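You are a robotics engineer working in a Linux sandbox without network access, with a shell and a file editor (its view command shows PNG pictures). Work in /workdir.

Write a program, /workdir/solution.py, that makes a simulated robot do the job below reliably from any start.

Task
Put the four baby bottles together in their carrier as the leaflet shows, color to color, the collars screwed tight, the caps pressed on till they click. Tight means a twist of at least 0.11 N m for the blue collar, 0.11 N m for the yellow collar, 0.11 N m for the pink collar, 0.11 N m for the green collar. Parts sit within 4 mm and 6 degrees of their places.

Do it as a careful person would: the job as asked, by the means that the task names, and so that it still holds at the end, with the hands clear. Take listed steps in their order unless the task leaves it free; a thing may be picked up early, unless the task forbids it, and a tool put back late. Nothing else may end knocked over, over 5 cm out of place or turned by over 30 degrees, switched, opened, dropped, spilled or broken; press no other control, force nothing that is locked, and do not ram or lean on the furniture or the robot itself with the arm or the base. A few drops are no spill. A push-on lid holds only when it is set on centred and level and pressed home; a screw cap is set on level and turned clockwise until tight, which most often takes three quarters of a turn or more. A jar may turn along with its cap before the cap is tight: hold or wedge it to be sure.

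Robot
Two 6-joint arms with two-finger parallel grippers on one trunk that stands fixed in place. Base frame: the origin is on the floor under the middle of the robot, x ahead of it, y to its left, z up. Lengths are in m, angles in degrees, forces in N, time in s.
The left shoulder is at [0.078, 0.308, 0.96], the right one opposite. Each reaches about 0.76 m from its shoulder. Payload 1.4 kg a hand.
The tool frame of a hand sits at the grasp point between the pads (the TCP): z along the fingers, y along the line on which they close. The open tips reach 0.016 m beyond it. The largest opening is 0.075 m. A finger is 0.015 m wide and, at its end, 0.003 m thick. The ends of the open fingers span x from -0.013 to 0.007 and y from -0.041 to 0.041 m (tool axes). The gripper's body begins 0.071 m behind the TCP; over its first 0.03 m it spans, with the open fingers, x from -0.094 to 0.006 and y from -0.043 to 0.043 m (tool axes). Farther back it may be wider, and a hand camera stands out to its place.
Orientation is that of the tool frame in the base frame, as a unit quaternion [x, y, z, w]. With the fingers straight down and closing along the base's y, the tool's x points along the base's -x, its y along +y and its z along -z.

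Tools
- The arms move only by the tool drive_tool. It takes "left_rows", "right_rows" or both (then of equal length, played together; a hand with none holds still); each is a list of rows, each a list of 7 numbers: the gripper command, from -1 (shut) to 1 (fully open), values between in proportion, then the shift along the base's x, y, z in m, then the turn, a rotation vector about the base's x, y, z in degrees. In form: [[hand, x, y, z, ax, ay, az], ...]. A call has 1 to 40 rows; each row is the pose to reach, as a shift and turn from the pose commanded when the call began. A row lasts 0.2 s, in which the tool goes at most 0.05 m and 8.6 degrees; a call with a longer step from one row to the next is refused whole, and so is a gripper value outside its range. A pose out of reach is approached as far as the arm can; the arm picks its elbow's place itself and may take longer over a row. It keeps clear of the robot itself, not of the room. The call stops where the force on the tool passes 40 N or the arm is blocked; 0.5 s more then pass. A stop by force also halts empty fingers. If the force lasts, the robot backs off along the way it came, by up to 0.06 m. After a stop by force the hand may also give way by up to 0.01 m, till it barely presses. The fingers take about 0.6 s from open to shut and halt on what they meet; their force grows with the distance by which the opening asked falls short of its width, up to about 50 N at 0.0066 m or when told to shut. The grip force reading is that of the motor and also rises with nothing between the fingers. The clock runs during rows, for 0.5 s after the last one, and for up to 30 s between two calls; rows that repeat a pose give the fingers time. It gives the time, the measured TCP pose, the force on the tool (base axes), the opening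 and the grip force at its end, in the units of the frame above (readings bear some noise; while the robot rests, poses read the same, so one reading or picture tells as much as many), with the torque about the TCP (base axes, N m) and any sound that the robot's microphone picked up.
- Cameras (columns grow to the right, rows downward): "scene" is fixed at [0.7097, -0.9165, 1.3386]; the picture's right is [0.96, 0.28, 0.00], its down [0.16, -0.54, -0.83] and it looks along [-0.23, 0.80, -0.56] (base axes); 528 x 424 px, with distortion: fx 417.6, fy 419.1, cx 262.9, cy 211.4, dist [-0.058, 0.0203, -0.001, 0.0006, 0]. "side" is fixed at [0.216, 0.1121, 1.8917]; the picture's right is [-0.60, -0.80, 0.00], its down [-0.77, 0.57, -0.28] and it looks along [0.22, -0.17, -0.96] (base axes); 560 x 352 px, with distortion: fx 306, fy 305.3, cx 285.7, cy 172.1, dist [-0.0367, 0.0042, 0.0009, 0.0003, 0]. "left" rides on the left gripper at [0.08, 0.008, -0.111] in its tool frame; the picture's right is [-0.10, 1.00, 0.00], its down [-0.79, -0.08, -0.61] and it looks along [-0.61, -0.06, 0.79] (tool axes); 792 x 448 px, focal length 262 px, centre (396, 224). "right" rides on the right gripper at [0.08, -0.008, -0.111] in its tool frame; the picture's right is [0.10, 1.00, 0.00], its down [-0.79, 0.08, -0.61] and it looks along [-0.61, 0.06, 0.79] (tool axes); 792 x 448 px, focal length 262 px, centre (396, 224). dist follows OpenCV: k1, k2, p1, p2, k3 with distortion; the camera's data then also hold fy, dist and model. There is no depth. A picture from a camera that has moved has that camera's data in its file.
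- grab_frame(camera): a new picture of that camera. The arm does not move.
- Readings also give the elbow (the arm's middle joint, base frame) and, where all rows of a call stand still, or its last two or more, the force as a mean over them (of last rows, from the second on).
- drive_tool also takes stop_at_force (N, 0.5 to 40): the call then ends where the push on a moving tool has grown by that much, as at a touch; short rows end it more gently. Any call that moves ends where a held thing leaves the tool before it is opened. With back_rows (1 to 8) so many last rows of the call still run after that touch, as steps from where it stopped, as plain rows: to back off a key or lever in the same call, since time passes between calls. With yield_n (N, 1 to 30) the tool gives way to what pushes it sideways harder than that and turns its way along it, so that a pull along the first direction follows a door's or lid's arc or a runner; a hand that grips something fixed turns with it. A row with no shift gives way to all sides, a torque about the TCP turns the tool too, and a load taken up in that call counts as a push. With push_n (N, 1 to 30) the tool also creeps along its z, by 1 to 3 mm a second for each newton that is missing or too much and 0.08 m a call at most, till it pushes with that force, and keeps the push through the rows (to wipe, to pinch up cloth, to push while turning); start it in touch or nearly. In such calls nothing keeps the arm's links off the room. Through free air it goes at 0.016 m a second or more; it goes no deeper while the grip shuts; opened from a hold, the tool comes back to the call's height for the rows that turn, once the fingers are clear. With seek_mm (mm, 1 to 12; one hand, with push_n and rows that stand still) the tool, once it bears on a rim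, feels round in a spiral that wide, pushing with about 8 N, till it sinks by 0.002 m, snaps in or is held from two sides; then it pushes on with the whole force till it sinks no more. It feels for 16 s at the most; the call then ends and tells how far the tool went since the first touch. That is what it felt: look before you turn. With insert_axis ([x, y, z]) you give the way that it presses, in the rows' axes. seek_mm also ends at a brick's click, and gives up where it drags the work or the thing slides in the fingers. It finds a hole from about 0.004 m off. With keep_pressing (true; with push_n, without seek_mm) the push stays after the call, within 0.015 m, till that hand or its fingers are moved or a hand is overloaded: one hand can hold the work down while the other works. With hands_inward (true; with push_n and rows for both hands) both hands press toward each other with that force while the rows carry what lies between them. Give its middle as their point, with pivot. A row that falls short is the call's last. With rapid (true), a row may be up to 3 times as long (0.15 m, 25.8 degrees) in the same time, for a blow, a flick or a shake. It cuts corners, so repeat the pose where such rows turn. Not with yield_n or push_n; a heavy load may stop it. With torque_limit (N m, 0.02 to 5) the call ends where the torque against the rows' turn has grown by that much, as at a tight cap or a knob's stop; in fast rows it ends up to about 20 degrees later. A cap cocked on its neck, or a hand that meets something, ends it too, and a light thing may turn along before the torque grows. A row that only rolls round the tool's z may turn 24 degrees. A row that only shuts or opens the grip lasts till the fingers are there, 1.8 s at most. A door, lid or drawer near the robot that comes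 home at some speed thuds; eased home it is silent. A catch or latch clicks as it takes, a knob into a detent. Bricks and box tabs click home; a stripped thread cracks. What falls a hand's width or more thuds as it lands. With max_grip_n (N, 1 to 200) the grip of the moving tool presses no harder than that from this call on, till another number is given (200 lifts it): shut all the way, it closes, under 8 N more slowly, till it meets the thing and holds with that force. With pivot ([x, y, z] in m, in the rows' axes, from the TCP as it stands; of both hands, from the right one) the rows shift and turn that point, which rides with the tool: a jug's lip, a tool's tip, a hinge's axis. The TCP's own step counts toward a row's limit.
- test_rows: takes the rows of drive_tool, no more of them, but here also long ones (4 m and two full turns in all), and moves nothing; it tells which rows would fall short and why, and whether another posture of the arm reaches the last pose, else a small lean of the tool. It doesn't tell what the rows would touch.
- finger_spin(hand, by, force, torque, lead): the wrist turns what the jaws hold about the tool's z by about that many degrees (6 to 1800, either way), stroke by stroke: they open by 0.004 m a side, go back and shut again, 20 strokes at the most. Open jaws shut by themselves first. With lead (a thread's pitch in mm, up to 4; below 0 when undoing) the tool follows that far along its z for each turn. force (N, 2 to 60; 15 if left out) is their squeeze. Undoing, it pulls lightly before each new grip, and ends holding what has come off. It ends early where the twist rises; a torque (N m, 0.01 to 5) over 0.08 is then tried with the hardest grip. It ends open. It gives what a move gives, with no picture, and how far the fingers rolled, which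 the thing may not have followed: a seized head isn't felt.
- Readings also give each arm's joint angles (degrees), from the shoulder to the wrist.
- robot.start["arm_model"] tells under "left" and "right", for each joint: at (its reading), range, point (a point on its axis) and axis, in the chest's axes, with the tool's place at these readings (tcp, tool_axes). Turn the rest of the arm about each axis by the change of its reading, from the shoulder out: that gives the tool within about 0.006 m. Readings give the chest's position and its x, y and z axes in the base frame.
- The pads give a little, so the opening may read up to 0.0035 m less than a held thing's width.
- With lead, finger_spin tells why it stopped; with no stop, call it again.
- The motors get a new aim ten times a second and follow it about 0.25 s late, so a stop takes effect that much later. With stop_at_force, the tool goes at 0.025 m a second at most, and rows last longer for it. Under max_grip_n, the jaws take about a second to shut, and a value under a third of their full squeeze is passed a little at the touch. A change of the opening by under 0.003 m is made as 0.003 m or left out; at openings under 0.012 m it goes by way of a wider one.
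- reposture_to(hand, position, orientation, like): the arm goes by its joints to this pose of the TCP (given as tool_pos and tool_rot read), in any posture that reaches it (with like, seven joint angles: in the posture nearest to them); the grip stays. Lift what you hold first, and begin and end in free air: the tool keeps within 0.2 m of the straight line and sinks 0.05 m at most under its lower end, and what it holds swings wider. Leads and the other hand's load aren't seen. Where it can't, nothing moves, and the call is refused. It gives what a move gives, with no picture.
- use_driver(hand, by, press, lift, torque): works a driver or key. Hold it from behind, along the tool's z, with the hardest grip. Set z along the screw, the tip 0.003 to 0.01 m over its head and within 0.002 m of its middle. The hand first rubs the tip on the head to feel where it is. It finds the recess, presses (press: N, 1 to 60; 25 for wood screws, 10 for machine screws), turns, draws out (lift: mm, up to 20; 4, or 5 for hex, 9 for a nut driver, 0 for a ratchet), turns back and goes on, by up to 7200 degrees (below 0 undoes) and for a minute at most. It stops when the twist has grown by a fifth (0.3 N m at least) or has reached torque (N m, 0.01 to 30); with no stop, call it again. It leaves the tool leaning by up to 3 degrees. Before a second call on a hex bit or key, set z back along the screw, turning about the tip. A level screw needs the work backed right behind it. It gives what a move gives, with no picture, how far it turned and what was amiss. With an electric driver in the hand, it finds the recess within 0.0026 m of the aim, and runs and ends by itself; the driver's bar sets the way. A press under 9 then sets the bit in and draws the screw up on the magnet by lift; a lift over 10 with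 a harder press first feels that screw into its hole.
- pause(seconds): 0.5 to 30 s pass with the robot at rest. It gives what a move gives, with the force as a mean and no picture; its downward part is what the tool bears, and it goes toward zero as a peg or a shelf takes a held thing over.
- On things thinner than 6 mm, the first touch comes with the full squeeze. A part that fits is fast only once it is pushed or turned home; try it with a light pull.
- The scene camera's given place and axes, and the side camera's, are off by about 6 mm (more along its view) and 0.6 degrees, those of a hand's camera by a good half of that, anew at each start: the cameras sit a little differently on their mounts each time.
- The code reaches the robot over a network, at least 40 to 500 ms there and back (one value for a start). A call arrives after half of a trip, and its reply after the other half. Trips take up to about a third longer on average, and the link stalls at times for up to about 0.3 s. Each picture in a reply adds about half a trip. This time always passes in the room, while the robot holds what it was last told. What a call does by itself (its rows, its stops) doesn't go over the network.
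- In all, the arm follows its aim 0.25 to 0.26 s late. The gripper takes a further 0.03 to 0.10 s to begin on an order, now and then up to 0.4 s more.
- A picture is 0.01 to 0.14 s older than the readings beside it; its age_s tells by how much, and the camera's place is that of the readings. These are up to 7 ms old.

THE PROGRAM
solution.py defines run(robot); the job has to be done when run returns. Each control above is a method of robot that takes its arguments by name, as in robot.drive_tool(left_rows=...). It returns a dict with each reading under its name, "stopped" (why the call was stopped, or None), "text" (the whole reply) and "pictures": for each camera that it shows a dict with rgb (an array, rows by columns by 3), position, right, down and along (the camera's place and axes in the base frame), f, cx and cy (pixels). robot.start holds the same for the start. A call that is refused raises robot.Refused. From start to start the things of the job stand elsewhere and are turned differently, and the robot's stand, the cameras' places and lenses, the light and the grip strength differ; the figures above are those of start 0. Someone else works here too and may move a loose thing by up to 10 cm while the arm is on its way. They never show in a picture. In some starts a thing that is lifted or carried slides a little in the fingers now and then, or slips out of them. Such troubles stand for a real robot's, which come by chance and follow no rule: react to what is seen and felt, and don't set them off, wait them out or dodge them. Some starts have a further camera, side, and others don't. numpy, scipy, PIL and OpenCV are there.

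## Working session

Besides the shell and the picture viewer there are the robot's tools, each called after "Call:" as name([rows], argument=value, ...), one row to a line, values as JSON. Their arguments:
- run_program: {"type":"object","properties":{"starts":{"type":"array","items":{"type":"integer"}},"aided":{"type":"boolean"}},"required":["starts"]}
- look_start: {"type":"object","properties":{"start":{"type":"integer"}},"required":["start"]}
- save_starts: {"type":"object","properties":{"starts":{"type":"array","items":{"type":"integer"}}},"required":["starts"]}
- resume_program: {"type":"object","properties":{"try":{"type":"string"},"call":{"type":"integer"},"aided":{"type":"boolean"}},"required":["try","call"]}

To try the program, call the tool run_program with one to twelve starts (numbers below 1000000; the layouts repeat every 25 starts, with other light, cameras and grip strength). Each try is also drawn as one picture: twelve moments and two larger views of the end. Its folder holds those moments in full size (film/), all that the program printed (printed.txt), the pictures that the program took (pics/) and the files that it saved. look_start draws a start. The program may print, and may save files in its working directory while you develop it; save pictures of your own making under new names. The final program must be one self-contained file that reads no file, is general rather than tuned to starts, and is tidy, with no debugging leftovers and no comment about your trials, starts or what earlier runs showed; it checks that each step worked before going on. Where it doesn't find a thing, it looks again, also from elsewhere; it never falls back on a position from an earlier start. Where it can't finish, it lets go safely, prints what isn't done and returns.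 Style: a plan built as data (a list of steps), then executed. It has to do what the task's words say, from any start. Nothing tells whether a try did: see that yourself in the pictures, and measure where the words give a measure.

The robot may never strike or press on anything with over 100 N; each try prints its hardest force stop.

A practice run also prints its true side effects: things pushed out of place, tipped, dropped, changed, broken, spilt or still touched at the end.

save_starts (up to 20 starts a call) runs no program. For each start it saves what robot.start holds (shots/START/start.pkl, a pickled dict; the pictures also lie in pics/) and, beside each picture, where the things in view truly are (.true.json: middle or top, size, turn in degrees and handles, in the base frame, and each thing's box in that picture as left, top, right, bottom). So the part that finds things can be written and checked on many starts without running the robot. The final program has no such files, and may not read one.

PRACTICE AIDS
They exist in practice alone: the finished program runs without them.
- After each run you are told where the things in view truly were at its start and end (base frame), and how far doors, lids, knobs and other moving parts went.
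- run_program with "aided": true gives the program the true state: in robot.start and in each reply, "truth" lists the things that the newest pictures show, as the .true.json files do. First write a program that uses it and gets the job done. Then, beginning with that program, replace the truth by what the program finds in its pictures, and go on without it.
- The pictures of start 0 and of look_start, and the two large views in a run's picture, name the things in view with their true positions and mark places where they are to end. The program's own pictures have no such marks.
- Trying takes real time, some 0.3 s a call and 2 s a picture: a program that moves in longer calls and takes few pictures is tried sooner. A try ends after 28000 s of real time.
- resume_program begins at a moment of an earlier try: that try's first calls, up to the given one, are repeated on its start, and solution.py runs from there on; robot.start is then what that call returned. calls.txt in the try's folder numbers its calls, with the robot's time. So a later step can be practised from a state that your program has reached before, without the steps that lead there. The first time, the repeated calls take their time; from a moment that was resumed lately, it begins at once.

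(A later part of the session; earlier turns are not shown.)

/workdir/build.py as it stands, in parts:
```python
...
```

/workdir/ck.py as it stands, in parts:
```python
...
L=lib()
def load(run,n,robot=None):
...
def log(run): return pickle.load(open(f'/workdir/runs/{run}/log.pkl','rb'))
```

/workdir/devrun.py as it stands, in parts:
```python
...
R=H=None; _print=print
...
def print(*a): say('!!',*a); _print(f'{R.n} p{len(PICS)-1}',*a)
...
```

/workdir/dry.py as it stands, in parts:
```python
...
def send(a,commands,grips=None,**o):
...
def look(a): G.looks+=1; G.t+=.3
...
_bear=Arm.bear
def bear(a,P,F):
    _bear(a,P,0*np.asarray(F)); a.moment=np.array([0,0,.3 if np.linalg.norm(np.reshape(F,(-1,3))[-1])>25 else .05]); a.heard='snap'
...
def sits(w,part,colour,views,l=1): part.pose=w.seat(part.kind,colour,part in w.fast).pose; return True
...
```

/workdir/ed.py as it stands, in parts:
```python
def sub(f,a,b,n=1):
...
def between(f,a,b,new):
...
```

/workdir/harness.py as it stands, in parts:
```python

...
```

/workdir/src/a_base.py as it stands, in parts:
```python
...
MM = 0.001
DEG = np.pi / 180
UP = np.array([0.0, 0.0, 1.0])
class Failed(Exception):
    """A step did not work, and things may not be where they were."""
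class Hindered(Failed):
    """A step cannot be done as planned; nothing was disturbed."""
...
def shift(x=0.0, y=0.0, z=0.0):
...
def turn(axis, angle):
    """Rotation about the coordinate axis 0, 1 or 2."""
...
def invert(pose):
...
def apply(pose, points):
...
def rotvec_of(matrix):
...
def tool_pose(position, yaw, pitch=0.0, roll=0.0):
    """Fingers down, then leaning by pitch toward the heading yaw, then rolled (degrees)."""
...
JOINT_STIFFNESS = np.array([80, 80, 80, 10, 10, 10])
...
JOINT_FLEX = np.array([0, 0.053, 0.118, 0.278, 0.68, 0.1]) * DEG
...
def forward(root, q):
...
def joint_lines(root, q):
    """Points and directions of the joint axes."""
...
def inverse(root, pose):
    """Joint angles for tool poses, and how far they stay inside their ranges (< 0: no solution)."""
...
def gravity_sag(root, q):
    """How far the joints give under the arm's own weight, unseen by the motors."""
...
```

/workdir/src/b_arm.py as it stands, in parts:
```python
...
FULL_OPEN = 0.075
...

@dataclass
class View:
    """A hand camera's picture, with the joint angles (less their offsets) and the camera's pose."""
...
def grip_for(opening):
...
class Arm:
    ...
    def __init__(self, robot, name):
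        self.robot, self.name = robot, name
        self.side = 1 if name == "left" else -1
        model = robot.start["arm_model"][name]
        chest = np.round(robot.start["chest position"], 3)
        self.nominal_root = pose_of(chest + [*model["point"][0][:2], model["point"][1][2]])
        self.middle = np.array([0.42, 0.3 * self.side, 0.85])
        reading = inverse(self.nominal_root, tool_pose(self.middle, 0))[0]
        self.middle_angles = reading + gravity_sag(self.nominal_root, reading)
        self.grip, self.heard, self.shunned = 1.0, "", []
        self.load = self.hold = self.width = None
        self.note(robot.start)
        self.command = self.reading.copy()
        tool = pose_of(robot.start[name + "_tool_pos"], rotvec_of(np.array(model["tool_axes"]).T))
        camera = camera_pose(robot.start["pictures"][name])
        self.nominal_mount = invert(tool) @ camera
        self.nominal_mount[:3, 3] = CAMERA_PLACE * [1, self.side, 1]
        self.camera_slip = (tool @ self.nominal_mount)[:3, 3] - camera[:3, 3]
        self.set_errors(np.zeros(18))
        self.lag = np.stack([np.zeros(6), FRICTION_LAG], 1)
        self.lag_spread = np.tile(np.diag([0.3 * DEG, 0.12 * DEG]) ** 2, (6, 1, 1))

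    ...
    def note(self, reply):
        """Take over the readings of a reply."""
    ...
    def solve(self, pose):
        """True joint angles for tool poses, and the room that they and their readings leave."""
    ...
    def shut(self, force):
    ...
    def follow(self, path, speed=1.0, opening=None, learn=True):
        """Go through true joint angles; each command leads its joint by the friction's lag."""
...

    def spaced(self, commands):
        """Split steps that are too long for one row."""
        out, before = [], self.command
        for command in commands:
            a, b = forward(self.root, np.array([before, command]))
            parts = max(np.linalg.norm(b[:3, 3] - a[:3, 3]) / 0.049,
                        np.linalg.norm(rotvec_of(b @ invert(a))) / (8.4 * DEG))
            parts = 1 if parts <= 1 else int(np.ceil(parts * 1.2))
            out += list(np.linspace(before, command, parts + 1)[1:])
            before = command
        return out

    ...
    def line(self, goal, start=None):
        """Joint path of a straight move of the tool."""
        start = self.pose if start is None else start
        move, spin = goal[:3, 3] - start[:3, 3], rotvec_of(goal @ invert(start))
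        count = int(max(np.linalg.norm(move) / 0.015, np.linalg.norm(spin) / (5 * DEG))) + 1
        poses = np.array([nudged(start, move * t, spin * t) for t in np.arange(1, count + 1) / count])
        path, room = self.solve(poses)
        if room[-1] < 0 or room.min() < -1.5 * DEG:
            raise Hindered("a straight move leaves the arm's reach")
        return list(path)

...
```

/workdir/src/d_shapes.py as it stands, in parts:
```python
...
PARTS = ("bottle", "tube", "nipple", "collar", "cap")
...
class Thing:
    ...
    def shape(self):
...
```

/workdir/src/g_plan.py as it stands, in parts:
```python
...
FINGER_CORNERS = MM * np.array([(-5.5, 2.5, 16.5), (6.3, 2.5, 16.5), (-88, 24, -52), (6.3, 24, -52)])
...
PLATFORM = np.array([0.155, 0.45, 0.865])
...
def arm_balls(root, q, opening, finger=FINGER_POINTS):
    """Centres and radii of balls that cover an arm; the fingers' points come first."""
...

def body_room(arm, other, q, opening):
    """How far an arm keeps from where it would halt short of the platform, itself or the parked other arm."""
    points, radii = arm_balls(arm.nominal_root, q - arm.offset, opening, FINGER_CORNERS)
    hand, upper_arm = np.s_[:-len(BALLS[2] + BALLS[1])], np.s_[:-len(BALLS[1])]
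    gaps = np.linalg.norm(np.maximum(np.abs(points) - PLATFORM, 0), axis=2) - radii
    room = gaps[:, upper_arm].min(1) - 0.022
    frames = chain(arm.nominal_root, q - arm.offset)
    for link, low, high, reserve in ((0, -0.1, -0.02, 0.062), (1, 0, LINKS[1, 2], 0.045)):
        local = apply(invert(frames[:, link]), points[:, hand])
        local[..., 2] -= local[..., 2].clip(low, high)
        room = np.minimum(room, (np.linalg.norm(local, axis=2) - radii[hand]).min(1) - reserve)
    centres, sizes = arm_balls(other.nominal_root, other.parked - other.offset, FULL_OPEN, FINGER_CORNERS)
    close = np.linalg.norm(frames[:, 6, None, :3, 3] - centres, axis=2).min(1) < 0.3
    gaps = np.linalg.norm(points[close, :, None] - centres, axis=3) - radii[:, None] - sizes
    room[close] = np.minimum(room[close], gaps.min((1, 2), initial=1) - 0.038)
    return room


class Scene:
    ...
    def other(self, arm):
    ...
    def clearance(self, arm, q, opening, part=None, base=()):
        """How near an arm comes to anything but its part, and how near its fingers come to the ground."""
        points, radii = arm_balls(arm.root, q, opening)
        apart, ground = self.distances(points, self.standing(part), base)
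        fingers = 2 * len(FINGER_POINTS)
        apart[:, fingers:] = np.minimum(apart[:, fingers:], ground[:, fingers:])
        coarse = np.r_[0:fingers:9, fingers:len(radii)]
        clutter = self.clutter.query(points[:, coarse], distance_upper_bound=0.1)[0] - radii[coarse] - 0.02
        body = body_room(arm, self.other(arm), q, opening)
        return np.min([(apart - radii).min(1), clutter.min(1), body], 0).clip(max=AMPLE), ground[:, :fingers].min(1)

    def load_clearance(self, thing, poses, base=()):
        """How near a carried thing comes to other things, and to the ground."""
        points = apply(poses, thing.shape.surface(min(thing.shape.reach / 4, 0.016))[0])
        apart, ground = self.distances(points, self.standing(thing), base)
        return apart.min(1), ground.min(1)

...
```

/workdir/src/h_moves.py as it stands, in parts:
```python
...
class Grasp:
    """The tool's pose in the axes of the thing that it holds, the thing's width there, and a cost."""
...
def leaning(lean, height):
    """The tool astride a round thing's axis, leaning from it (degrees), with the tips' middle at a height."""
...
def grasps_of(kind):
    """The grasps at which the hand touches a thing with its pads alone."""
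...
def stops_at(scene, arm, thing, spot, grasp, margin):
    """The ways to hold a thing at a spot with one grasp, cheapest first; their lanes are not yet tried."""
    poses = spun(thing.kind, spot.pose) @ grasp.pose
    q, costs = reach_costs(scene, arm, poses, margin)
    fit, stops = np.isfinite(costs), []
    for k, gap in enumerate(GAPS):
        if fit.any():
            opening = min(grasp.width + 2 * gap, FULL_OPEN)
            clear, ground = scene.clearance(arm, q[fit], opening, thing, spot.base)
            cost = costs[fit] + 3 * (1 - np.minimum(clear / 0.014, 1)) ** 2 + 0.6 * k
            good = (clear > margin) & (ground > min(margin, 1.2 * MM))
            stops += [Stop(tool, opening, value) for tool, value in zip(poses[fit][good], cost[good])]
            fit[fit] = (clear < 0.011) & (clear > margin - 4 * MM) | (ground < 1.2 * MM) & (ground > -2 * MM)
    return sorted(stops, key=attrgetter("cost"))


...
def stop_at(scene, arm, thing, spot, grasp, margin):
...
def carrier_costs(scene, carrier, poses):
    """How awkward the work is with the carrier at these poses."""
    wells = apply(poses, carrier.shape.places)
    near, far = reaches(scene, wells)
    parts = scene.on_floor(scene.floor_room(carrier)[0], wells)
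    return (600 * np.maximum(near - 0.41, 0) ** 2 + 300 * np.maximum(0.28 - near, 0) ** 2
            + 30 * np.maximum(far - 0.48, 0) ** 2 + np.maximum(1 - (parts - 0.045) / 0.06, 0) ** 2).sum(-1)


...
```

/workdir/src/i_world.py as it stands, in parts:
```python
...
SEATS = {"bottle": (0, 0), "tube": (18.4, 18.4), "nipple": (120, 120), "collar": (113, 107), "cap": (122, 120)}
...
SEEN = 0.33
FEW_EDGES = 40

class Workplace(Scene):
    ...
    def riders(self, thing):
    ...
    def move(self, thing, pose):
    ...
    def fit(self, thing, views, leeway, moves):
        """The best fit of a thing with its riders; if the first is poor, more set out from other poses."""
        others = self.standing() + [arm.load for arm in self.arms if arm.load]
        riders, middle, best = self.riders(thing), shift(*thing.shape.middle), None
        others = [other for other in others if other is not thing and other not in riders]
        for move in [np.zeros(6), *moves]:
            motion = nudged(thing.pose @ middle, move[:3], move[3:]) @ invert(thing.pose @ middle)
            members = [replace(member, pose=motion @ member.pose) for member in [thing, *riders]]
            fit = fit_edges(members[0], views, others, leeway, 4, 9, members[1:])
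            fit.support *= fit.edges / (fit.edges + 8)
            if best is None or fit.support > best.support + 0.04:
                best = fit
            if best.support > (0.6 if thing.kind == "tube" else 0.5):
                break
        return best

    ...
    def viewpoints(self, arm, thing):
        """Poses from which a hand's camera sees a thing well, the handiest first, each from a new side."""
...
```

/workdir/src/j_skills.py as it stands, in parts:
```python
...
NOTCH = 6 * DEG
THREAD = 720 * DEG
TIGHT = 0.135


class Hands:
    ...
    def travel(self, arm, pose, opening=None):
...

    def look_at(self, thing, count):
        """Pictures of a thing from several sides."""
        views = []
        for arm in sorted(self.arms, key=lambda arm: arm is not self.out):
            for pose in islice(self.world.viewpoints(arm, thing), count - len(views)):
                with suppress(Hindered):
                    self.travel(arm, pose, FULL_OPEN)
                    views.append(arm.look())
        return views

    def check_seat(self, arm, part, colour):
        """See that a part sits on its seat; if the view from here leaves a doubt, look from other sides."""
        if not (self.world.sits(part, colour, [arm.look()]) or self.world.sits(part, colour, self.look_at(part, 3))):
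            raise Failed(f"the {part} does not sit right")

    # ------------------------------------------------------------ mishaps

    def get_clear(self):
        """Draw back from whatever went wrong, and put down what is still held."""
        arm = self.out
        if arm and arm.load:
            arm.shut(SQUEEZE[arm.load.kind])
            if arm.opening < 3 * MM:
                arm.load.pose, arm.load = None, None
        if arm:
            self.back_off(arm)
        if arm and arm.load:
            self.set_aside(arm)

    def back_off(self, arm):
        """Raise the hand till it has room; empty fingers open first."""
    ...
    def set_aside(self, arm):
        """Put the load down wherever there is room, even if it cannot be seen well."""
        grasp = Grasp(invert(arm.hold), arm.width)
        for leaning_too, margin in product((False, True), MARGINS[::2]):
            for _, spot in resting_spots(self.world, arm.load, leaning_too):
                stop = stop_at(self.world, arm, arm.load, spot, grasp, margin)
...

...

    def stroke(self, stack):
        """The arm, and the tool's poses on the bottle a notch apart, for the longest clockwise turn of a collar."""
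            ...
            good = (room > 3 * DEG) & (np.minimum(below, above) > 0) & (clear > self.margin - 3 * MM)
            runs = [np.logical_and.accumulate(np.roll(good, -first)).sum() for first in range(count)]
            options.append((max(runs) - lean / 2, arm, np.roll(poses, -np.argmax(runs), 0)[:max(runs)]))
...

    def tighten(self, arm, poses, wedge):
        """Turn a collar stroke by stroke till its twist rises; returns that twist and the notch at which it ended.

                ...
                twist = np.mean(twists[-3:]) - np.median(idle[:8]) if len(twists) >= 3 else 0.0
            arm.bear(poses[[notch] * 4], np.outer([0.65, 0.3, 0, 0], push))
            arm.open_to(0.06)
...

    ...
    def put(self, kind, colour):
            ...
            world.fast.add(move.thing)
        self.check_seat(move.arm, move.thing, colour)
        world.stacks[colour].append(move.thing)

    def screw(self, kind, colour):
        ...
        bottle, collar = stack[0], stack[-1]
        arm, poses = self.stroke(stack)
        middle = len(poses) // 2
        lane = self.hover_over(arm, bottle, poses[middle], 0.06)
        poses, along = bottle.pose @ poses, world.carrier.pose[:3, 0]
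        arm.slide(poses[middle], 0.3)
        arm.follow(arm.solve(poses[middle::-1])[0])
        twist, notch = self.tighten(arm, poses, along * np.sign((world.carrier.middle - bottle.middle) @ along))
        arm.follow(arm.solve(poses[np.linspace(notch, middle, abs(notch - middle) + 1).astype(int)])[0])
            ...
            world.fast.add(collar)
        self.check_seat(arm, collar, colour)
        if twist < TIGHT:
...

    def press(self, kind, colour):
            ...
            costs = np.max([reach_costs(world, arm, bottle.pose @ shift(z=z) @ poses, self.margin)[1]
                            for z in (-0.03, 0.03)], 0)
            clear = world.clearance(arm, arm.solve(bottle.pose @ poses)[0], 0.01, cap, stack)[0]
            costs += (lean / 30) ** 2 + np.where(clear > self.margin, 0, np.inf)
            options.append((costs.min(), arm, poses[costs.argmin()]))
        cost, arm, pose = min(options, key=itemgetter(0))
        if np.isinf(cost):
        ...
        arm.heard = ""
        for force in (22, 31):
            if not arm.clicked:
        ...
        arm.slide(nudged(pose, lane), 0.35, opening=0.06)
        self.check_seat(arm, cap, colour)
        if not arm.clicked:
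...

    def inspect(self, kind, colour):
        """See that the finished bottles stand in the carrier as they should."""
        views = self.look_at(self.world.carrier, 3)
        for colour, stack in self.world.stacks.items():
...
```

```bash
cd /workdir; cat ed.py; mkdir -p bak/src_2300; cp src/*.py bak/src_2300/; cat > e1.py <<'E'
from ed import *
# arm
sub('b_arm','''self.grip, self.heard, self.shunned = 1.0, "", []''','''self.grip, self.heard, self.shunned, self.astray = 1.0, "", [], False''')
sub('b_arm','''                self.command = self.reading.copy()
                self.lag_spread[:, 0, 0] += (0.5 * DEG) ** 2
                raise Failed(self.reply["stopped"]) if self.reply["stopped"] else Hindered("a move fell short")
''','''                self.command, self.astray = self.reading + self.lag[:, 0], True
                raise Failed(self.reply["stopped"]) if self.reply["stopped"] else Hindered("a move fell short")

    def resync(self):
        """Give the command outright: rows are relative to it, and a broken-off move leaves it in doubt."""
        pose = forward(self.nominal_root, self.command)
        with suppress(self.robot.Refused):
            self.note(self.robot.reposture_to(
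                hand=self.name, position=pose[:3, 3].tolist(), like=list(self.reply[self.name + "_joint angles"]),
                orientation=Rotation.from_matrix(pose[:3, :3]).as_quat().tolist()))
            self.astray = False
''')
between('b_arm','    def bear(','    def spaced(','''    def give(self, q, forces):
        """How far the commands must lie beyond the soft joints for the tool to push with forces (base axes)."""
        points, axes = joint_lines(self.root, q)
        levers = forward(self.root, q)[:, None, :3, 3] - points
        return (np.cross(axes, levers) * np.reshape(forces, (-1, 1, 3))).sum(-1) * (1 / JOINT_STIFFNESS + JOINT_FLEX)

    def bear(self, poses, forces):
        """Go through poses in contact, one a row, pushing with forces."""
        q = self.solve(poses)[0]
        state, leads, give = np.zeros(6), [], self.give(q, forces)
        for step in np.diff(q, axis=0, prepend=q[:1]):
            state = np.clip(state + step / (0.08 * DEG), -1, 1)
            leads.append(self.lag[:, 0] + self.lag[:, 1] * state)
        try:
            self.send(self.spaced(q - self.offset - gravity_sag(self.root, q) + leads + give))
        except Hindered:
            self.command = self.reading + self.lag[:, 0] + self.give(self.q[None], -self.force)[0]
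            raise

''')
sub('b_arm','if room[-1] < 0 or room.min() < -1.5 * DEG:','if room.min() < -1.5 * DEG:')
# body
sub('g_plan','def body_room(arm, other, q, opening):','def body_room(arm, other, q):')
sub('g_plan','points, radii = arm_balls(arm.nominal_root, q - arm.offset, opening, FINGER_CORNERS)','points, radii = arm_balls(arm.nominal_root, q - arm.offset, FULL_OPEN, FINGER_CORNERS)')
sub('g_plan','body = body_room(arm, self.other(arm), q, opening)','body = body_room(arm, self.other(arm), q)')
sub('g_plan','''    def load_clearance(''','''    def can_push(self, arm, poses, force):
        """Whether the commands for a push at poses stay within reach and off the robot's body."""
        q = arm.solve(poses)[0]
        q = q + arm.give(q, force)
        return (arm.solve(forward(arm.root, q))[1] > 0) & (body_room(arm, self.other(arm), q) > 4 * MM)

    def load_clearance(''')
# moves
sub('h_moves','''            good = (clear > margin) & (ground > min(margin, 1.2 * MM))
''','''            good = (clear > margin) & (ground > min(margin, 1.2 * MM) - 2 * MM * (arm.load is thing))
''')
sub('h_moves','''@dataclass
class Spot:''','''def present_grasp(arm):
    """The grasp with which an arm holds its load, spun like those of grasps_of()."""
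    pose = invert(arm.hold)
    return Grasp(turn(2, np.arctan2(pose[0, 1], pose[1, 1]) * (arm.load.kind in PARTS)) @ pose, arm.width)


@dataclass
class Spot:''')
sub('h_moves','''+ 30 * np.maximum(far - 0.48, 0) ** 2 + np.maximum(1 - (parts - 0.045) / 0.06, 0) ** 2).sum(-1)''',
'''+ 30 * np.maximum(far - 0.48, 0) ** 2 + 1500 * np.maximum(PLATFORM[0] + 0.12 - wells[..., 0], 0) ** 2
            + np.maximum(1 - (parts - 0.045) / 0.06, 0) ** 2).sum(-1)''')
# world
sub('i_world','FEW_EDGES = 40','FEW_EDGES = 60')
sub('i_world','''            if best is None or fit.support > best.support + 0.04:
                best = fit
''','''            distance = np.linalg.norm(apply(fit.pose, thing.shape.middle) - thing.middle)
            doubt = min(distance / (7 * MM), 1) / np.sqrt(fit.edges + 1)
            if fit.support - doubt > worth + 0.02:
                best, worth = fit, fit.support - doubt
''')
sub('i_world','riders, middle, best = self.riders(thing), shift(*thing.shape.middle), None','riders, middle, best, worth = self.riders(thing), shift(*thing.shape.middle), None, -np.inf')
# skills
between('j_skills','    def look_at(','    # ------------------------------------------------------------ mishaps','''    def looks(self, thing):
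        """Pictures of a thing, each from a new side."""
        for arm in sorted(self.arms, key=lambda arm: arm is not self.out):
            for pose in islice(self.world.viewpoints(arm, thing), 3):
                with suppress(Hindered):
                    self.travel(arm, pose, FULL_OPEN)
                    yield arm.look()

    def check_seat(self, part, colour, views, leniency=1.0):
        """See that a part sits on its seat; while the views leave a doubt, look from other sides."""
        more = islice(self.looks(part), 3)
        while not self.world.sits(part, colour, views, leniency):
            if not (view := next(more, None)):
                raise Failed(f"the {part} does not sit right")
            views = views + [view]

''')
sub('j_skills','''            self.back_off(arm)
        if arm and arm.load:''','''            self.back_off(arm)
        if arm and arm.astray:
            arm.resync()
        if arm and arm.load:''')
sub('j_skills','''        grasp = Grasp(invert(arm.hold), arm.width)
        for leaning_too''','''        grasp = present_grasp(arm)
        for leaning_too''')
sub('j_skills','''            grasp = Grasp(invert(arm.hold), arm.width)
            stop = next(filter(None, (stop_at(self.world, arm, thing, spot, grasp, margin)''','''            stop = next(filter(None, (stop_at(self.world, arm, thing, spot, present_grasp(arm), margin)''')
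between('j_skills','    def stroke(','            runs = [','''    def stroke(self, stack, pushes):
        """The arm, and the tool's poses on the bottle a notch apart, for the longest clockwise turn of a collar."""
        options, count = [], round(2 * np.pi / NOTCH)
        for arm, lean in product(self.arms, (0, 7.5, 15, 22.5)):
            grip = leaning(lean, (SEATS["collar"][1] + 1.5 + 5.9 * np.sin(lean * DEG)) * MM)
            poses = turn(2, -np.arange(count) * NOTCH) @ grip
            (q, room), (_, above) = (arm.solve(stack[0].pose @ shift(z=z) @ poses) for z in (0, 0.03))
            clear = np.minimum(*self.world.clearance(arm, q, 0.06, stack[-1], stack))
            good = (room > 3 * DEG) & (above > 0) & (clear > self.margin - 3 * MM)
            for push in pushes:
                good &= self.world.can_push(arm, stack[0].pose @ poses, push)
''')
between('j_skills','    def tighten(','            arm.bear(poses[[notch] * 4]','''    def tighten(self, arm, poses, pushes):
        """Turn a collar stroke by stroke till its twist rises; returns that twist and the notch at which it ended.

        The first push keeps the bottle from turning along on the way, the second once the thread is used up."""
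        turned, idle, twists = 0.0, [], []
        while True:
            arm.shut(30)
            push, notch, twist = pushes[0], 0, 0.0
            arm.bear(poses[[0] * 4], np.outer([0.35, 0.7, 1, 1], push))
            while notch < len(poses) - 1 and twist < TIGHT:
                late = turned > THREAD
                push, part = pushes[int(late)], poses[notch:notch + (7 if late or turned < THREAD / 3 else 21)]
                arm.bear(np.r_[part, part[-1:]], push)
                notch, turned = notch + len(part) - 1, turned + (len(part) - 1) * NOTCH
                (twists if late else idle).append(arm.moment[2])
                twist = np.mean(twists[-3:]) - min(np.median(idle[:8]), MOST_IDLE) if len(twists) >= 3 else 0.0
''')
sub('j_skills','TIGHT = 0.135\n','TIGHT = 0.135\nMOST_IDLE = 0.09\n')
sub('j_skills','''        arm, poses = self.stroke(stack)
''','''        along = world.carrier.pose[:3, 0]
        pushes = (-20 * UP, -28 * UP + 6 * along * np.sign((world.carrier.middle - bottle.middle) @ along))
        arm, poses = self.stroke(stack, pushes)
''')
sub('j_skills','poses, along = bottle.pose @ poses, world.carrier.pose[:3, 0]','poses = bottle.pose @ poses')
sub('j_skills','self.tighten(arm, poses, along * np.sign((world.carrier.middle - bottle.middle) @ along))','self.tighten(arm, poses, pushes)')
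sub('j_skills','self.check_seat(move.arm, move.thing, colour)','self.check_seat(move.thing, colour, [move.arm.look()])')
sub('j_skills','self.check_seat(arm, collar, colour)','self.check_seat(collar, colour, [arm.look()])')
sub('j_skills','self.check_seat(arm, cap, colour)','self.check_seat(cap, colour, [arm.look()])')
sub('j_skills','''                            for z in (-0.03, 0.03)], 0)
''','''                            for z in (0, 0.03)], 0)
''')
sub('j_skills','''np.where(clear > self.margin, 0, np.inf)
''','''np.where(clear > self.margin, 0, np.inf)
            costs[~world.can_push(arm, bottle.pose @ poses, -PRESSES[-1] * UP)] = np.inf
''')
sub('j_skills','for force in (22, 31):','for force in PRESSES:')
sub('j_skills','MOST_IDLE = 0.09\n','MOST_IDLE = 0.09\nPRESSES = (22, 31)\n')
between('j_skills','        views = self.look_at(self.world.carrier, 3)','@@END@@','''        views = list(islice(self.looks(self.world.carrier), 3))
        for colour, stack in self.world.stacks.items():
            for part in stack[:1] + stack[-1:]:
                self.check_seat(part, colour, views, 1.3)
''')
E
python e1.py; tail -8 src/j_skills.py; cat dry.py
```

```text
def sub(f,a,b,n=1):
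    s=open(f'src/{f}.py').read(); assert s.count(a)>=1,(f,a); assert n==0 or s.count(a)==n,(f,a,s.count(a)); open(f'src/{f}.py','w').write(s.replace(a,b))
def between(f,a,b,new):
    s=open(f'src/{f}.py').read(); i=s.index(a); j=s.index(b,i) if b else len(s); open(f'src/{f}.py','w').write(s[:i]+new+s[j:])

    def inspect(self, kind, colour):
        """See that the finished bottles stand in the carrier as they should."""
        views = self.look_at(self.world.carrier, 3)
        for colour, stack in self.world.stacks.items():
            for part in stack[:1] + stack[-1:]:
                if not (self.world.sits(part, colour, views, 1.3) or self.world.sits(part, colour, self.look_at(part, 2), 1.3)):
                    raise Failed(f"the {part} does not sit right any more")
"""kinematic dry run over dev worlds: dry.py [-v] idx..."""
from dev import *
from build import MODS
import io,contextlib
L=lib(*MODS,'debug'); from lib import *
exec(open('harness.py').read(),L.__dict__)
VERB='-v' in sys.argv; G=types.SimpleNamespace(t=0,calls=0,looks=0,s='',width=0,turn=0)
def send(a,commands,grips=None,**o):
    grips=np.broadcast_to(a.grip if grips is None else grips,len(commands)); G.t+=.2*len(commands)+.9; G.calls+=1
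    P=forward(a.nominal_root,np.array([a.command,*commands]))
    assert np.linalg.norm(np.diff(P[:,:3,3],axis=0),axis=1).max()<.05 and np.linalg.norm(rotvec_of(P[1:]@invert(P[:-1])),axis=1).max()<8.6*DEG
    for c in commands: a.reading=np.clip(a.reading,c-FRICTION_LAG,c+FRICTION_LAG)
    a.command=np.array(commands[-1]); a.grip=float(grips[-1]); a.opening=G.width if a.grip==-1 else (a.grip+1)/2*FULL_OPEN
Arm.send=send
def look(a): G.looks+=1; G.t+=.3
Arm.look=look
_bear=Arm.bear
def bear(a,P,F):
    _bear(a,P,0*np.asarray(F)); a.moment=np.array([0,0,.3 if np.linalg.norm(np.reshape(F,(-1,3))[-1])>25 else .05]); a.heard='snap'
Arm.bear=bear
Workplace.sight=Workplace.sight_load=Workplace.review=lambda *a:None
def sits(w,part,colour,views,l=1): part.pose=w.seat(part.kind,colour,part in w.fast).pose; return True
Workplace.sits=sits
Hands.survey=lambda h:h.park(); Hands.explore=lambda *a:None
_take=Hands.take
def take(h,m):
    G.width=m.grasp.width; lean=np.arctan2(m.grasp.pose[0,2],-m.grasp.pose[2,2])/DEG
    G.s+=f' {m.thing.kind[:3]}{m.arm.name[0].upper()}{m.cost:.1f}'+(f'/{lean:.0f}°' if abs(lean)>20 else '')+(f'/w{m.grasp.width*1e3:.0f}' if m.thing.kind in ZONES and abs(m.grasp.width*1e3-ZONES[m.thing.kind][0][0])>1 else ''); _take(h,m)
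Hands.take=take
_shunt=Hands.shunt
def shunt(h,m,spot): G.s+=' ['; _shunt(h,m,spot); G.s+=f' ->{spot.pose[0,3]:.2f},{spot.pose[1,3]:.2f} t{m.thing.tilt/DEG:.0f}]'
Hands.shunt=shunt
_stroke=Hands.stroke
def stroke(h,*a): o=_stroke(h,*a); G.width=.048; G.s+=f' S{o[0].name[0].upper()}{len(o[1])*6}'; return o
Hands.stroke=stroke
def pr(*a): G.s+=' !!'+' '.join(map(str,a))+'!!'
L.print=pr
def setup(p):
    r=FakeRobot(layout(p)); r.Refused=ZeroDivisionError; W=L.loads(open(f'runs/{p}/world.pkl','rb').read(),r); global J; J=Job(r); h=J.hands; h.arms=W.arms; h.world=W
    W.cluttered=W.clutter.query(W.floor+.03*UP,distance_upper_bound=.04)[0]<1
    for a in h.arms:
        a.reading=a.parked-a.offset; a.command=a.reading.copy(); a.moment=np.zeros(3); a.shunned=[]
    for t in W.parts: t.pose=W.grounded(t)
    return h
if __name__=='__main__':
  from maps import draw
  import cv2
  for i in [int(x) for x in sys.argv[1:] if x[0]!='-']:
    p=DEV[i]; h=setup(p); W=h.world; G.t=G.calls=G.looks=0; G.s=''; t0=time.time()
    im=[draw(L,W.things,str(layout(p)))]
    if '-c' in sys.argv:
        c0=carrier_costs(W,W.carrier,W.carrier.pose[None])[0]
        try: h.fetch('carrier','')
        except Failed as e: pr(e)
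        G.s+=f' cost {c0:.1f}->{carrier_costs(W,W.carrier,W.carrier.pose[None])[0]:.1f} {reaches(W,apply(W.carrier.pose,W.carrier.shape.places))}'.replace('\n','')
        cv2.imwrite(f'tmp/m{i:02d}.png',draw(L,W.things,str(layout(p))))
    else:
        try: J.work(); J.finish()
        except Exception as e:
            import traceback; traceback.print_exc()
    print(f'L{layout(p)} cpu{time.time()-t0:.0f} t{G.t:.0f} calls{G.calls} looks{G.looks}:',G.s,flush=True)Traceback (most recent call last):
  File "/workdir/e1.py", line 154, in <module>
    between('j_skills','        views = self.look_at(self.world.carrier, 3)','@@END@@','''        views = list(islice(self.looks(self.world.carrier), 3))
    ~~~~~~~^^^^^^^^^^^^^^^^^^^^^^^^^^^^^^^^^^^^^^^^^^^^^^^^^^^^^^^^^^^^^^^^^^^^^^^^^^^^^^^^^^^^^^^^^^^^^^^^^^^^^^^^^^^^^^^^^^^^^^^^^^^^^^^^^^^^^^^^^^^^^^
            for colour, stack in self.world.stacks.items():
            ^^^^^^^^^^^^^^^^^^^^^^^^^^^^^^^^^^^^^^^^^^^^^^^
                for part in stack[:1] + stack[-1:]:
                ^^^^^^^^^^^^^^^^^^^^^^^^^^^^^^^^^^^
                    self.check_seat(part, colour, views, 1.3)
                    ^^^^^^^^^^^^^^^^^^^^^^^^^^^^^^^^^^^^^^^^^
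    ''')
    ^^^^
  File "/workdir/ed.py", line 4, in between
    s=open(f'src/{f}.py').read(); i=s.index(a); j=s.index(b,i) if b else len(s); open(f'src/{f}.py','w').write(s[:i]+new+s[j:])
                                                  ~~~~~~~^^^^^
ValueError: substring not found
```

```bash
cd /workdir; cat > e2.py <<'E'
from ed import *
between('j_skills','        views = self.look_at(self.world.carrier, 3)',None,'''        views = list(islice(self.looks(self.world.carrier), 3))
        for colour, stack in self.world.stacks.items():
            for part in stack[:1] + stack[-1:]:
                self.check_seat(part, colour, views, 1.3)
''')
sub('b_arm','''            self.command = self.reading + self.lag[:, 0] + self.give(self.q[None], -self.force)[0]
''','''            self.command = self.command + self.astray * self.give(self.q[None], -self.force)[0]
''')
E
python e2.py; sed -i 's/a.shunned=\[\]/a.shunned=[]; a.astray=False/' dry.py; cat > t40.py <<'E'
from ck import *
for run,n0 in (('026_start102',604),('026_start111',60)):
    H=load(run,n0); P,R=log(run); out=[]
    for n,name,k,r in R:
        for a in H.arms:
            if a.name+'_rows' in k:
                a.note(r); out.append((L.body_room(a,H.world.other(a),(a.reading+a.offset)[None])[0]*1e3,n,a.opening*1e3,'reach' in r['text']))
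    print(run,[(round(x[0]),x[1],round(x[2]),x[3]) for x in sorted(out)[:16]])
E
OMP_NUM_THREADS=1 python t40.py; (OMP_NUM_THREADS=1 python dry.py 0 2 4 6 8 10 12 > tmp/d0.txt 2>&1 &  OMP_NUM_THREADS=1 python dry.py 1 3 5 7 9 11 13 > tmp/d1.txt 2>&1; wait); cat tmp/d0.txt tmp/d1.txt
```

```text
026_start102 [(-16, 278, 24, False), (-13, 280, 24, False), (-12, 281, 7, False), (-12, 279, 24, False), (-7, 276, 24, False), (-6, 618, 60, True), (-6, 617, 60, False), (-5, 282, 7, False), (-3, 638, 60, True), (-3, 625, 32, False), (-1, 616, 48, True), (0, 615, 48, False), (1, 608, 60, False), (3, 624, 32, False), (4, 623, 60, False), (4, 636, 60, False)]
026_start111 [(6, 206, 18, False), (9, 153, 30, False), (9, 209, 18, False), (9, 154, 30, False), (10, 211, 35, False), (11, 208, 18, False), (11, 210, 18, False), (11, 155, 30, False), (13, 166, 18, False), (13, 156, 30, False), (13, 167, 35, False), (14, 157, 18, False), (24, 151, 30, False), (25, 376, 43, False), (27, 158, 18, False), (27, 146, 52, False)]
L16 cpu17 t1175 calls423 looks127:  [ carL0.5 ->0.33,0.01 t0] botL1.1/60° botL0.0 botL0.0 botL0.1/23° tubL0.0 tubL0.7/45° tubR2.8/-22°/w36 [ tubL2.9/98°/w36 ->0.34,0.29 t82] tubL0.4/38° nipR0.1 nipR0.0 nipR0.1/23° nipR0.8/-38° colR0.1/23° SL246 colR1.2/-30° SL240 colR0.1/23° SL234 colR0.0 SR234 capR0.2/23° capR0.4/38° capR0.0 capR0.0 !!All four bottles are put together.!!
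L0 cpu32 t1152 calls414 looks127:  [ carL0.6 ->0.36,-0.06 t0] botL0.2/30° !!Could not put the yellow bottle: no grasp brings the bottle to its seat.!! botL1.9/68° botL0.1 !!Could not put the yellow bottle: no grasp brings the bottle to its seat.!! [ botL7.3/142° ->0.52,0.01 t90] botR1.0/45° tubL0.7/45° tubL0.6/38° tubL2.4/60° tubL2.9/-67°/w36 nipR0.0 nipR0.0 nipR0.0 nipR0.3/38° colR0.1 SR246 colR0.0 SR240 colR0.3/38° SL240 colR0.1 SL234 capR0.0 capR0.8/45° capR0.0 capR0.1 !!All four bottles are put together.!!
L2 cpu76 t1227 calls438 looks131:  [ carL0.5 ->0.36,0.03 t0] botL0.0 botL0.0 botL0.0 botL0.0 tubL0.1 tubL1.1/-38° [ tubL4.9/105°/w8 ->0.36,0.34 t82] tubL0.4/38° !!Could not put the green tube: no grasp brings the tube to its seat.!! !!Could not put the green tube: no grasp brings the tube to its seat.!! !!Could not put the green tube: no grasp brings the tube to its seat.!! !!Could not put the green tube: no grasp brings the tube to its seat.!! [ tubL9.6/-82°/w8 ->0.28,0.10 t82] tubL1.4/-38° nipL0.3/23° nipR0.1 nipR0.0 nipR0.4 colR0.4/38° SL234 colR0.5 SL240 colR0.0 SL240 colR0.1/23° SR234 capR0.4/38° capR0.1/23° capR0.9/-30° capR0.1 !!All four bottles are put together.!!
L4 cpu50 t1231 calls445 looks131:  [ carR0.5 ->0.36,-0.04 t0] botL2.3/68°/w37 botL0.0 botL1.9/60° botL0.4/38° tubR1.4/60° [ tubL3.2/-105°/w36 ->0.37,0.35 t82] tubR1.0/-38° [ tubL7.3/-113°/w8 ->0.37,0.35 t82] tubR0.9/-38° tubR0.7/-30° nipR0.0 nipR0.0 nipR0.0 nipR0.0 colR0.0 SL228 colR0.0 SL240 colR0.1 SR234 colR0.0 SR234 capR0.0 capR0.1 capR0.0 capR0.0 !!All four bottles are put together.!!
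L6 cpu19 t1170 calls418 looks127:  [ carR0.5 ->0.37,-0.04 t0] botL0.7/52° botL0.3/30° botL0.1 botL0.2/30° tubL0.5/38° tubL0.8/45° tubL1.8/75° [ tubL3.5/-90°/w36 ->0.42,0.24 t82] tubL0.5/38° nipR0.1 nipR0.0 nipR0.4/30° nipR1.0/60° colR0.1 SL240 colR0.0 SL240 colR0.9/60° SR240 colR0.0 SR240 capR0.1/23° capR0.2/30° capR0.0 capR0.3/23° !!All four bottles are put together.!!
L8 cpu18 t1165 calls415 looks123:  botL0.0 botL0.1 botL0.0 botL0.0 tubL0.8/52° tubL0.9/60° tubL2.1/75° [ tubL4.9/-113°/w36 ->0.36,0.42 t82] tubL0.4/38° nipR0.0 nipR0.1/23° nipL0.1/23° nipR1.5/52° colR0.0 SR240 colR0.2/23° SL240 colR0.4/38° SL240 colL0.3/38° SL234 capR0.0 capR0.2/23° capR0.5/38° capR2.0/60° !!All four bottles are put together.!!
L10 cpu29 t1259 calls449 looks135:  [ carL0.6 ->0.39,0.09 t0] botL0.0 [ botL2.5/135° ->0.28,0.64 t90] botL1.1/60° botL0.0 botL0.0 tubL0.7/45° tubL1.8/38° [ tubL3.3/113°/w36 ->0.42,0.39 t82] tubL0.5/38° [ tubL4.4/-90°/w36 ->0.35,0.28 t82] tubR0.8/-38° nipL0.1 nipL0.1/23° nipR0.1 nipR0.9/45° colR1.6/52° SL240 colR0.2/30° SL240 colR0.1/23° SL240 colR0.0 SL240 capR0.7/52° capR0.3/38° capR0.7 capR0.1/23° !!All four bottles are put together.!!
L21 cpu25 t1171 calls421 looks127:  [ carL0.6 ->0.36,0.03 t0] botL0.1 botL0.4/38° botL4.6/75° botL0.1 tubL0.6/38° tubL1.9/68° tubL5.6/-60° [ tubL3.3/-90°/w36 ->0.42,0.35 t82] tubL0.5/38° nipR0.0 nipR0.0 nipR0.1 nipR0.3/38° colR0.0 SR240 colR0.0 SR240 colR0.1/23° SL240 colR0.3/38° SL240 capR0.0 capR0.1 capR0.1/23° capR0.3/38° !!All four bottles are put together.!!
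L1 cpu73 t1193 calls430 looks131:  [ carL0.5 ->0.31,-0.03 t0] botL0.2/23° [ botL2.1/135° ->0.47,0.05 t90] botR0.9/-38° botL2.0/68° botL0.0 tubL0.8/52° tubR1.1/-30° tubR1.2/-38° !!Could not put the green tube: no grasp brings the tube to its seat.!! !!Could not put the green tube: no grasp brings the tube to its seat.!! !!Could not put the green tube: no grasp brings the tube to its seat.!! !!Could not put the green tube: no grasp brings the tube to its seat.!! [ tubL10.7/-75°/w8 ->0.34,0.24 t82] tubL0.4/38° nipR0.0 nipR0.0 nipR0.5/45° nipR0.8/-38° colR0.0 SR240 colR0.0 SR240 colR0.1 SL216 colR0.1 SL246 capR0.0 capR0.1 capR0.0 capR0.1 !!All four bottles are put together.!!
L3 cpu31 t1204 calls439 looks135:  [ carR0.8/27° ->0.44,0.03 t0] botL1.8/75° [ botL4.6/135° ->0.33,0.59 t90] botL1.1/52° botL0.0 botL0.0 tubL0.9/60° tubL1.4/75° [ tubL2.9/120°/w36 ->0.32,0.15 t82] tubL1.4/75° [ tubL6.2/-90°/w36 ->0.47,0.35 t82] tubL0.5/38° nipR0.0 nipR0.1 nipR0.2/30° nipR0.5/45° colR0.1 SR234 colR0.1 SR234 colR0.6/38° SL234 colR0.5/45° SL234 capR0.0 capR0.4/38° capR0.5/30° capR0.5/45° !!All four bottles are put together.!!
L5 cpu118 t1206 calls432 looks131:  [ carL0.5 ->0.35,0.13 t0] botL0.0 botL0.0 botL4.9/75° botL0.0 tubL1.5/-52° tubL0.6/45° !!Could not put the pink tube: no grasp brings the tube to its seat.!! !!Could not put the green tube: no grasp brings the tube to its seat.!! !!Could not put the pink tube: no grasp brings the tube to its seat.!! !!Could not put the green tube: no grasp brings the tube to its seat.!! [ tubL7.5/-90°/w8 ->0.49,0.08 t82] tubL0.7/45° !!Could not put the green tube: no grasp brings the tube to its seat.!! !!Could not put the green tube: no grasp brings the tube to its seat.!! [ tubL5.5/-113°/w8 ->0.49,0.08 t82] tubL0.7/45° nipL0.0 nipL0.1/23° nipR0.1/23°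 nipR0.4 colR0.7/45° SL246 colL0.8/-22° SL240 colR0.2/23° SL240 colR0.1 SL240 capL0.5/45° capR0.3/38° capR1.2/-30° capR0.2 !!All four bottles are put together.!!
L7 cpu16 t1133 calls408 looks123:  botL0.0 botL0.1 botL0.9/45° botR0.7/52° tubR1.3/-45° tubL0.4/38° tubL3.8/-60°/w36 [ tubL5.4/105°/w8 ->0.30,0.22 t82] tubL0.7/52° nipR0.0 nipR0.0 nipR0.0 nipR0.4/38° colR0.0 SL240 colR1.8/-38° SR240 colR0.1 SR240 colR0.6/-22° SR240 capR0.0 capR0.0 capR0.0 capR0.0 !!All four bottles are put together.!!
L9 cpu22 t1202 calls430 looks131:  [ carL0.6 ->0.34,0.09 t0] botL0.0 botL0.1 botL4.2/68° botL0.0 tubL0.0 tubL1.6/-52° [ tubL3.7/-97°/w36 ->0.49,0.07 t82] tubL0.7/45° [ tubL4.7/113°/w8 ->0.49,0.18 t82] tubR1.0/-38° nipL0.1 nipR0.1/23° nipR0.0 nipR0.0 colL0.5/38° SL246 colR0.2/23° SL246 colR0.1 SL240 colR0.0 SR234 capR0.5/38° capR0.1/23° capR0.1 capR0.1 !!All four bottles are put together.!!
L11 cpu15 t1143 calls418 looks127:  [ carR0.6 ->0.33,-0.10 t0] botL0.4/38° botL0.2/30° botL0.0 botL0.0 tubR2.5/60° tubL2.7/82° tubL3.9/82° [ tubL3.0/98°/w36 ->0.42,0.19 t82] tubL0.5/38° nipR0.0 nipR0.0 nipR0.1 nipR0.1/23° colR0.0 SR246 colR0.0 SR240 colR0.1/23° SR240 colR0.0 SL234 capR0.0 capR0.2/30° capR0.0 capR0.1 !!All four bottles are put together.!!
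```

```bash
cd /workdir; cat exp11.py; ls runs/025*; ls -t t3*.py | head; cat t36.py; echo ......; cat t37.py
```

```text
def EXPERIMENT(h):
    rng=np.random.default_rng(0); out=[]
    for a in h.arms: a.follow([a.parked])
    a=h.arms[0]; base=forward(a.nominal_root,a.command); n=0
    while n<330:
        mode=n%3; head=rng.uniform(-80,40) if mode<2 else rng.uniform(-85,-50)
        u=np.array([np.cos(head*DEG),np.sin(head*DEG),0]); z=rng.uniform(.77,1.0) if mode else rng.uniform(.77,.9)
        r0,r1=((.36,.08),(.36,.08),(.4,.72))[mode]
        lean=rng.uniform(-25,50) if mode<2 else rng.uniform(20,80); roll=rng.uniform(-110,110) if mode!=1 else rng.normal(0,25); side=rng.normal(0,10)
        P=np.array([tool_pose(np.r_[a.nominal_root[:2,3],z]+u*r,head,lean)@turn(0,side*DEG)@turn(2,roll*DEG) for r in np.linspace(r0,r1,36)])
        q,room=inverse(a.nominal_root,P); ok=np.logical_and.accumulate(room>.5*DEG)
        if ok.sum()<12: continue
        P=P[ok]; n+=1
        rows=np.c_[np.full(len(P),.2),P[:,:3,3]-base[:3,3],rotvec_of(P@invert(base))/DEG]
        try: o=R.r.test_rows(left_rows=rows.tolist()); out.append((mode,q[ok],o['text']))
        except R.Refused as e: out.append((mode,q[ok],'REFUSED '+str(e)))
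    pickle.dump((out,h.arms[1].reading),open('probe.pkl','wb'))
calls.txt
ckpt.pkl
detail.txt
film
film.png
log.pkl
pics
printed.txt
probe.pkl
solution.py
t39.py
t38.py
t37.py
t36.py
t35.py
t34.py
t33.py
t32.py
t31.py
t30.py
from pics import *
from lib import *
import re
np.set_printoptions(precision=0,suppress=True,linewidth=190)
out,qr=pickle.load(open('runs/025_start100/probe.pkl','rb')); r=FakeRobot(100); a,b=Arm(r,'left'),Arm(r,'right'); a.root=a.nominal_root; b.root=b.nominal_root
def seg(p,A,B):
    t=np.clip((p-A)@(B-A)/((B-A)@(B-A)),0,1); return np.linalg.norm(p-A-t[:,None]*(B-A),axis=1)
nf=2*len(FINGER_POINTS); nh=nf+len(BALLS[6])+4
def feats(q):
    pts,rad=arm_balls(a,q,.045); F=chain(a.root,q); h,rh=pts[:nh],rad[:nh]
    plat=np.linalg.norm(np.maximum(np.abs(pts)-PLATFORM,0),axis=1)-rad; plat[-4:]=1
    col=seg(h,F[0,:3,3]-[0,0,.1],F[0,:3,3]-[0,0,.02])-rh; up=seg(h,F[1,:3,3],F[2,:3,3])-rh
    o,ro=arm_balls(b,qr,.075); oth=(np.linalg.norm(pts[:,None]-o,axis=2)-rad[:,None]-ro).min(1)
    return np.array([plat.min(),col.min(),up.min(),oth.min()]),[int(x.argmin())-nf for x in(plat,col,up,oth)]
D=[];OK=[]
for m,q,t in out:
    x=re.search(r"\(row (\d+): ([^;]*); short by ([\d.]+) m",t); k=int(x[1])-1 if x else len(q)
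    if k==0: continue
    OK+=[feats(z)[0] for z in q[:k]]
    if x and 'meet' in x[2]:
        s=np.linalg.norm(np.diff(forward(a.root,q[k-1:k+1])[:,:3,3],axis=0)); f=np.clip(1-float(x[3])/s,-1,1); z=q[k-1]+f*(q[k]-q[k-1]); D.append(('other' in x[2],*feats(z),z,feats(q[k])[0]))
OK=np.array(OK)*1e3; print('min among OK',OK.min(0),np.percentile(OK,1,axis=0))
pickle.dump((D,OK),open('tmp/self.pkl','wb'))
for d in sorted(D,key=lambda d:(d[0],d[1][0]))[::2]: print(int(d[0]),d[4]*1e3,d[2],d[3]/DEG)
......
from dry import *
from scipy.spatial import ConvexHull
print(L.FINGER_POINTS[ConvexHull(L.FINGER_POINTS).vertices]*1e3)
r=FakeRobot(0); h=Hands(r); W=h.world
for a in h.arms:
    a.opening=FULL_OPEN; prev=a.parked
    for (x,y,z),yaw,pitch,roll in SURVEY+(((.25,.42,.98),15,0,0),):
        q,room=a.solve(tool_pose((x,y*a.side,z),yaw*a.side,pitch,roll*a.side))
        print(a.name,round(room/DEG,1),(W.travel_room(a,np.linspace(prev,q,30)).min()*1e3).round(),(W.travel_room(a,q[None])*1e3).round(),q/DEG); prev=q
```

```bash
cd /workdir; cat > exp12.py <<'E'
def EXPERIMENT(h):
    out=[]
    for a in h.arms: a.follow([a.parked])
    a=h.arms[0]
    # resync test: pretend the command is off
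    c=a.command.copy(); r0=a.reading.copy(); a.command=c+np.array([1,-1,1,2,0,3])*DEG; t=R.t; a.resync(); _print('resync',(a.reading-r0)/DEG,R.t-t,a.astray)
    a.follow([a.parked]); _print('back',(a.reading-r0)/DEG,(a.q-a.parked)/DEG)
    for op in (0.0,0.04,0.075):
        a.send([a.command]*4,grip_for(op)); rng=np.random.default_rng(0); base=forward(a.nominal_root,a.command); n=0
        while n<(150 if op==.04 else 60):
            y=rng.choice([rng.uniform(-.05,.12),rng.uniform(.12,.56)]); z=rng.uniform(.77,.9); head=np.arctan2(y-.3,.16)/DEG
            lean=rng.uniform(-45,30); roll=rng.uniform(-115,115); side=rng.normal(0,10)
            P=np.array([tool_pose((x,y,z),head,lean)@turn(0,side*DEG)@turn(2,roll*DEG) for x in np.linspace(.31,.15,33)])
            q,room=inverse(a.nominal_root,P); ok=np.logical_and.accumulate(room>.5*DEG)
            if ok.sum()<22: continue
            P=P[ok]; n+=1
            rows=np.c_[np.full(len(P),grip_for(op)),P[:,:3,3]-base[:3,3],rotvec_of(P@invert(base))/DEG]
            try: o=R.r.test_rows(left_rows=rows.tolist()); out.append((op,n,q[ok],o['text']))
            except R.Refused as e: out.append((op,n,q[ok],'REFUSED '+str(e)))
    pickle.dump((out,h.arms[1].reading),open('probe.pkl','wb'))
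E
python build.py dev:exp12
```

```text
(no output)
```

Call:
run_program(starts=[100], aided=true)

```text
start 100: the program ran to its end; ended at 47 s after 277 calls; force stops 0; side effects: none; picture: runs/027_start100/film.png
truly, at the start (base frame, m): bottle carrier middle [0.528, 0.027, 0.758], turned 11.0 degrees; blue baby bottle middle [0.401, 0.335, 0.808], turned -90.0 degrees; vent tube middle [0.465, 0.266, 0.761], turned 4.0 degrees; bottle nipple middle [0.377, -0.288, 0.77], turned 158.0 degrees; yellow baby bottle middle [0.758, 0.158, 0.767], turned 90.0 degrees; vent tube middle [0.582, 0.162, 0.757], turned 162.0 degrees; bottle nipple middle [0.452, -0.312, 0.77], turned -179.0 degrees; pink baby bottle middle [0.52, 0.466, 0.767], turned 179.0 degrees; vent tube middle [0.424, 0.177, 0.759], turned -161.0 degrees; bottle nipple middle [0.53, -0.257, 0.77], turned 77.0 degrees; green baby bottle middle [0.537, 0.277, 0.808], turned -91.0 degrees; vent tube middle [0.357, 0.256, 0.756], turned -156.0 degrees; bottle nipple middle [0.644, -0.176, 0.761], turned 90.0 degrees; blue collar middle [0.557, -0.343, 0.758], turned -174.0 degrees; blue bottle cap middle [0.479, -0.451, 0.774], turned 92.0 degrees; yellow collar middle [0.396, -0.372, 0.758], turned 92.0 degrees
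truly, at the end (base frame, m): bottle carrier middle [0.528, 0.027, 0.758], turned 11.0 degrees; blue baby bottle middle [0.401, 0.335, 0.808], turned -90.0 degrees; vent tube middle [0.465, 0.266, 0.761], turned 4.0 degrees; bottle nipple middle [0.377, -0.288, 0.77], turned 158.0 degrees; yellow baby bottle middle [0.758, 0.158, 0.767], turned 90.0 degrees; vent tube middle [0.582, 0.162, 0.757], turned 162.0 degrees; bottle nipple middle [0.452, -0.312, 0.77], turned -179.0 degrees; pink baby bottle middle [0.52, 0.466, 0.767], turned 179.0 degrees; vent tube middle [0.424, 0.177, 0.759], turned -161.0 degrees; bottle nipple middle [0.53, -0.257, 0.77], turned 77.0 degrees; green baby bottle middle [0.537, 0.277, 0.808], turned -91.0 degrees; vent tube middle [0.357, 0.256, 0.756], turned -156.0 degrees; bottle nipple middle [0.644, -0.176, 0.761], turned 90.0 degrees; blue collar middle [0.557, -0.343, 0.758], turned -174.0 degrees; blue bottle cap middle [0.479, -0.451, 0.774], turned 92.0 degrees; yellow collar middle [0.396, -0.372, 0.758], turned 92.0 degrees
resync [ 0.9 -1.1  1.   1.9  0.   2.2] 0.9000000000000004 False
back [-0.3  0.1 -0.3 -0.3  0.2  0.2] [-0.1  0.1 -0.1  0.   0.1  0.1]
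calls 7 t39 cpu 2
```

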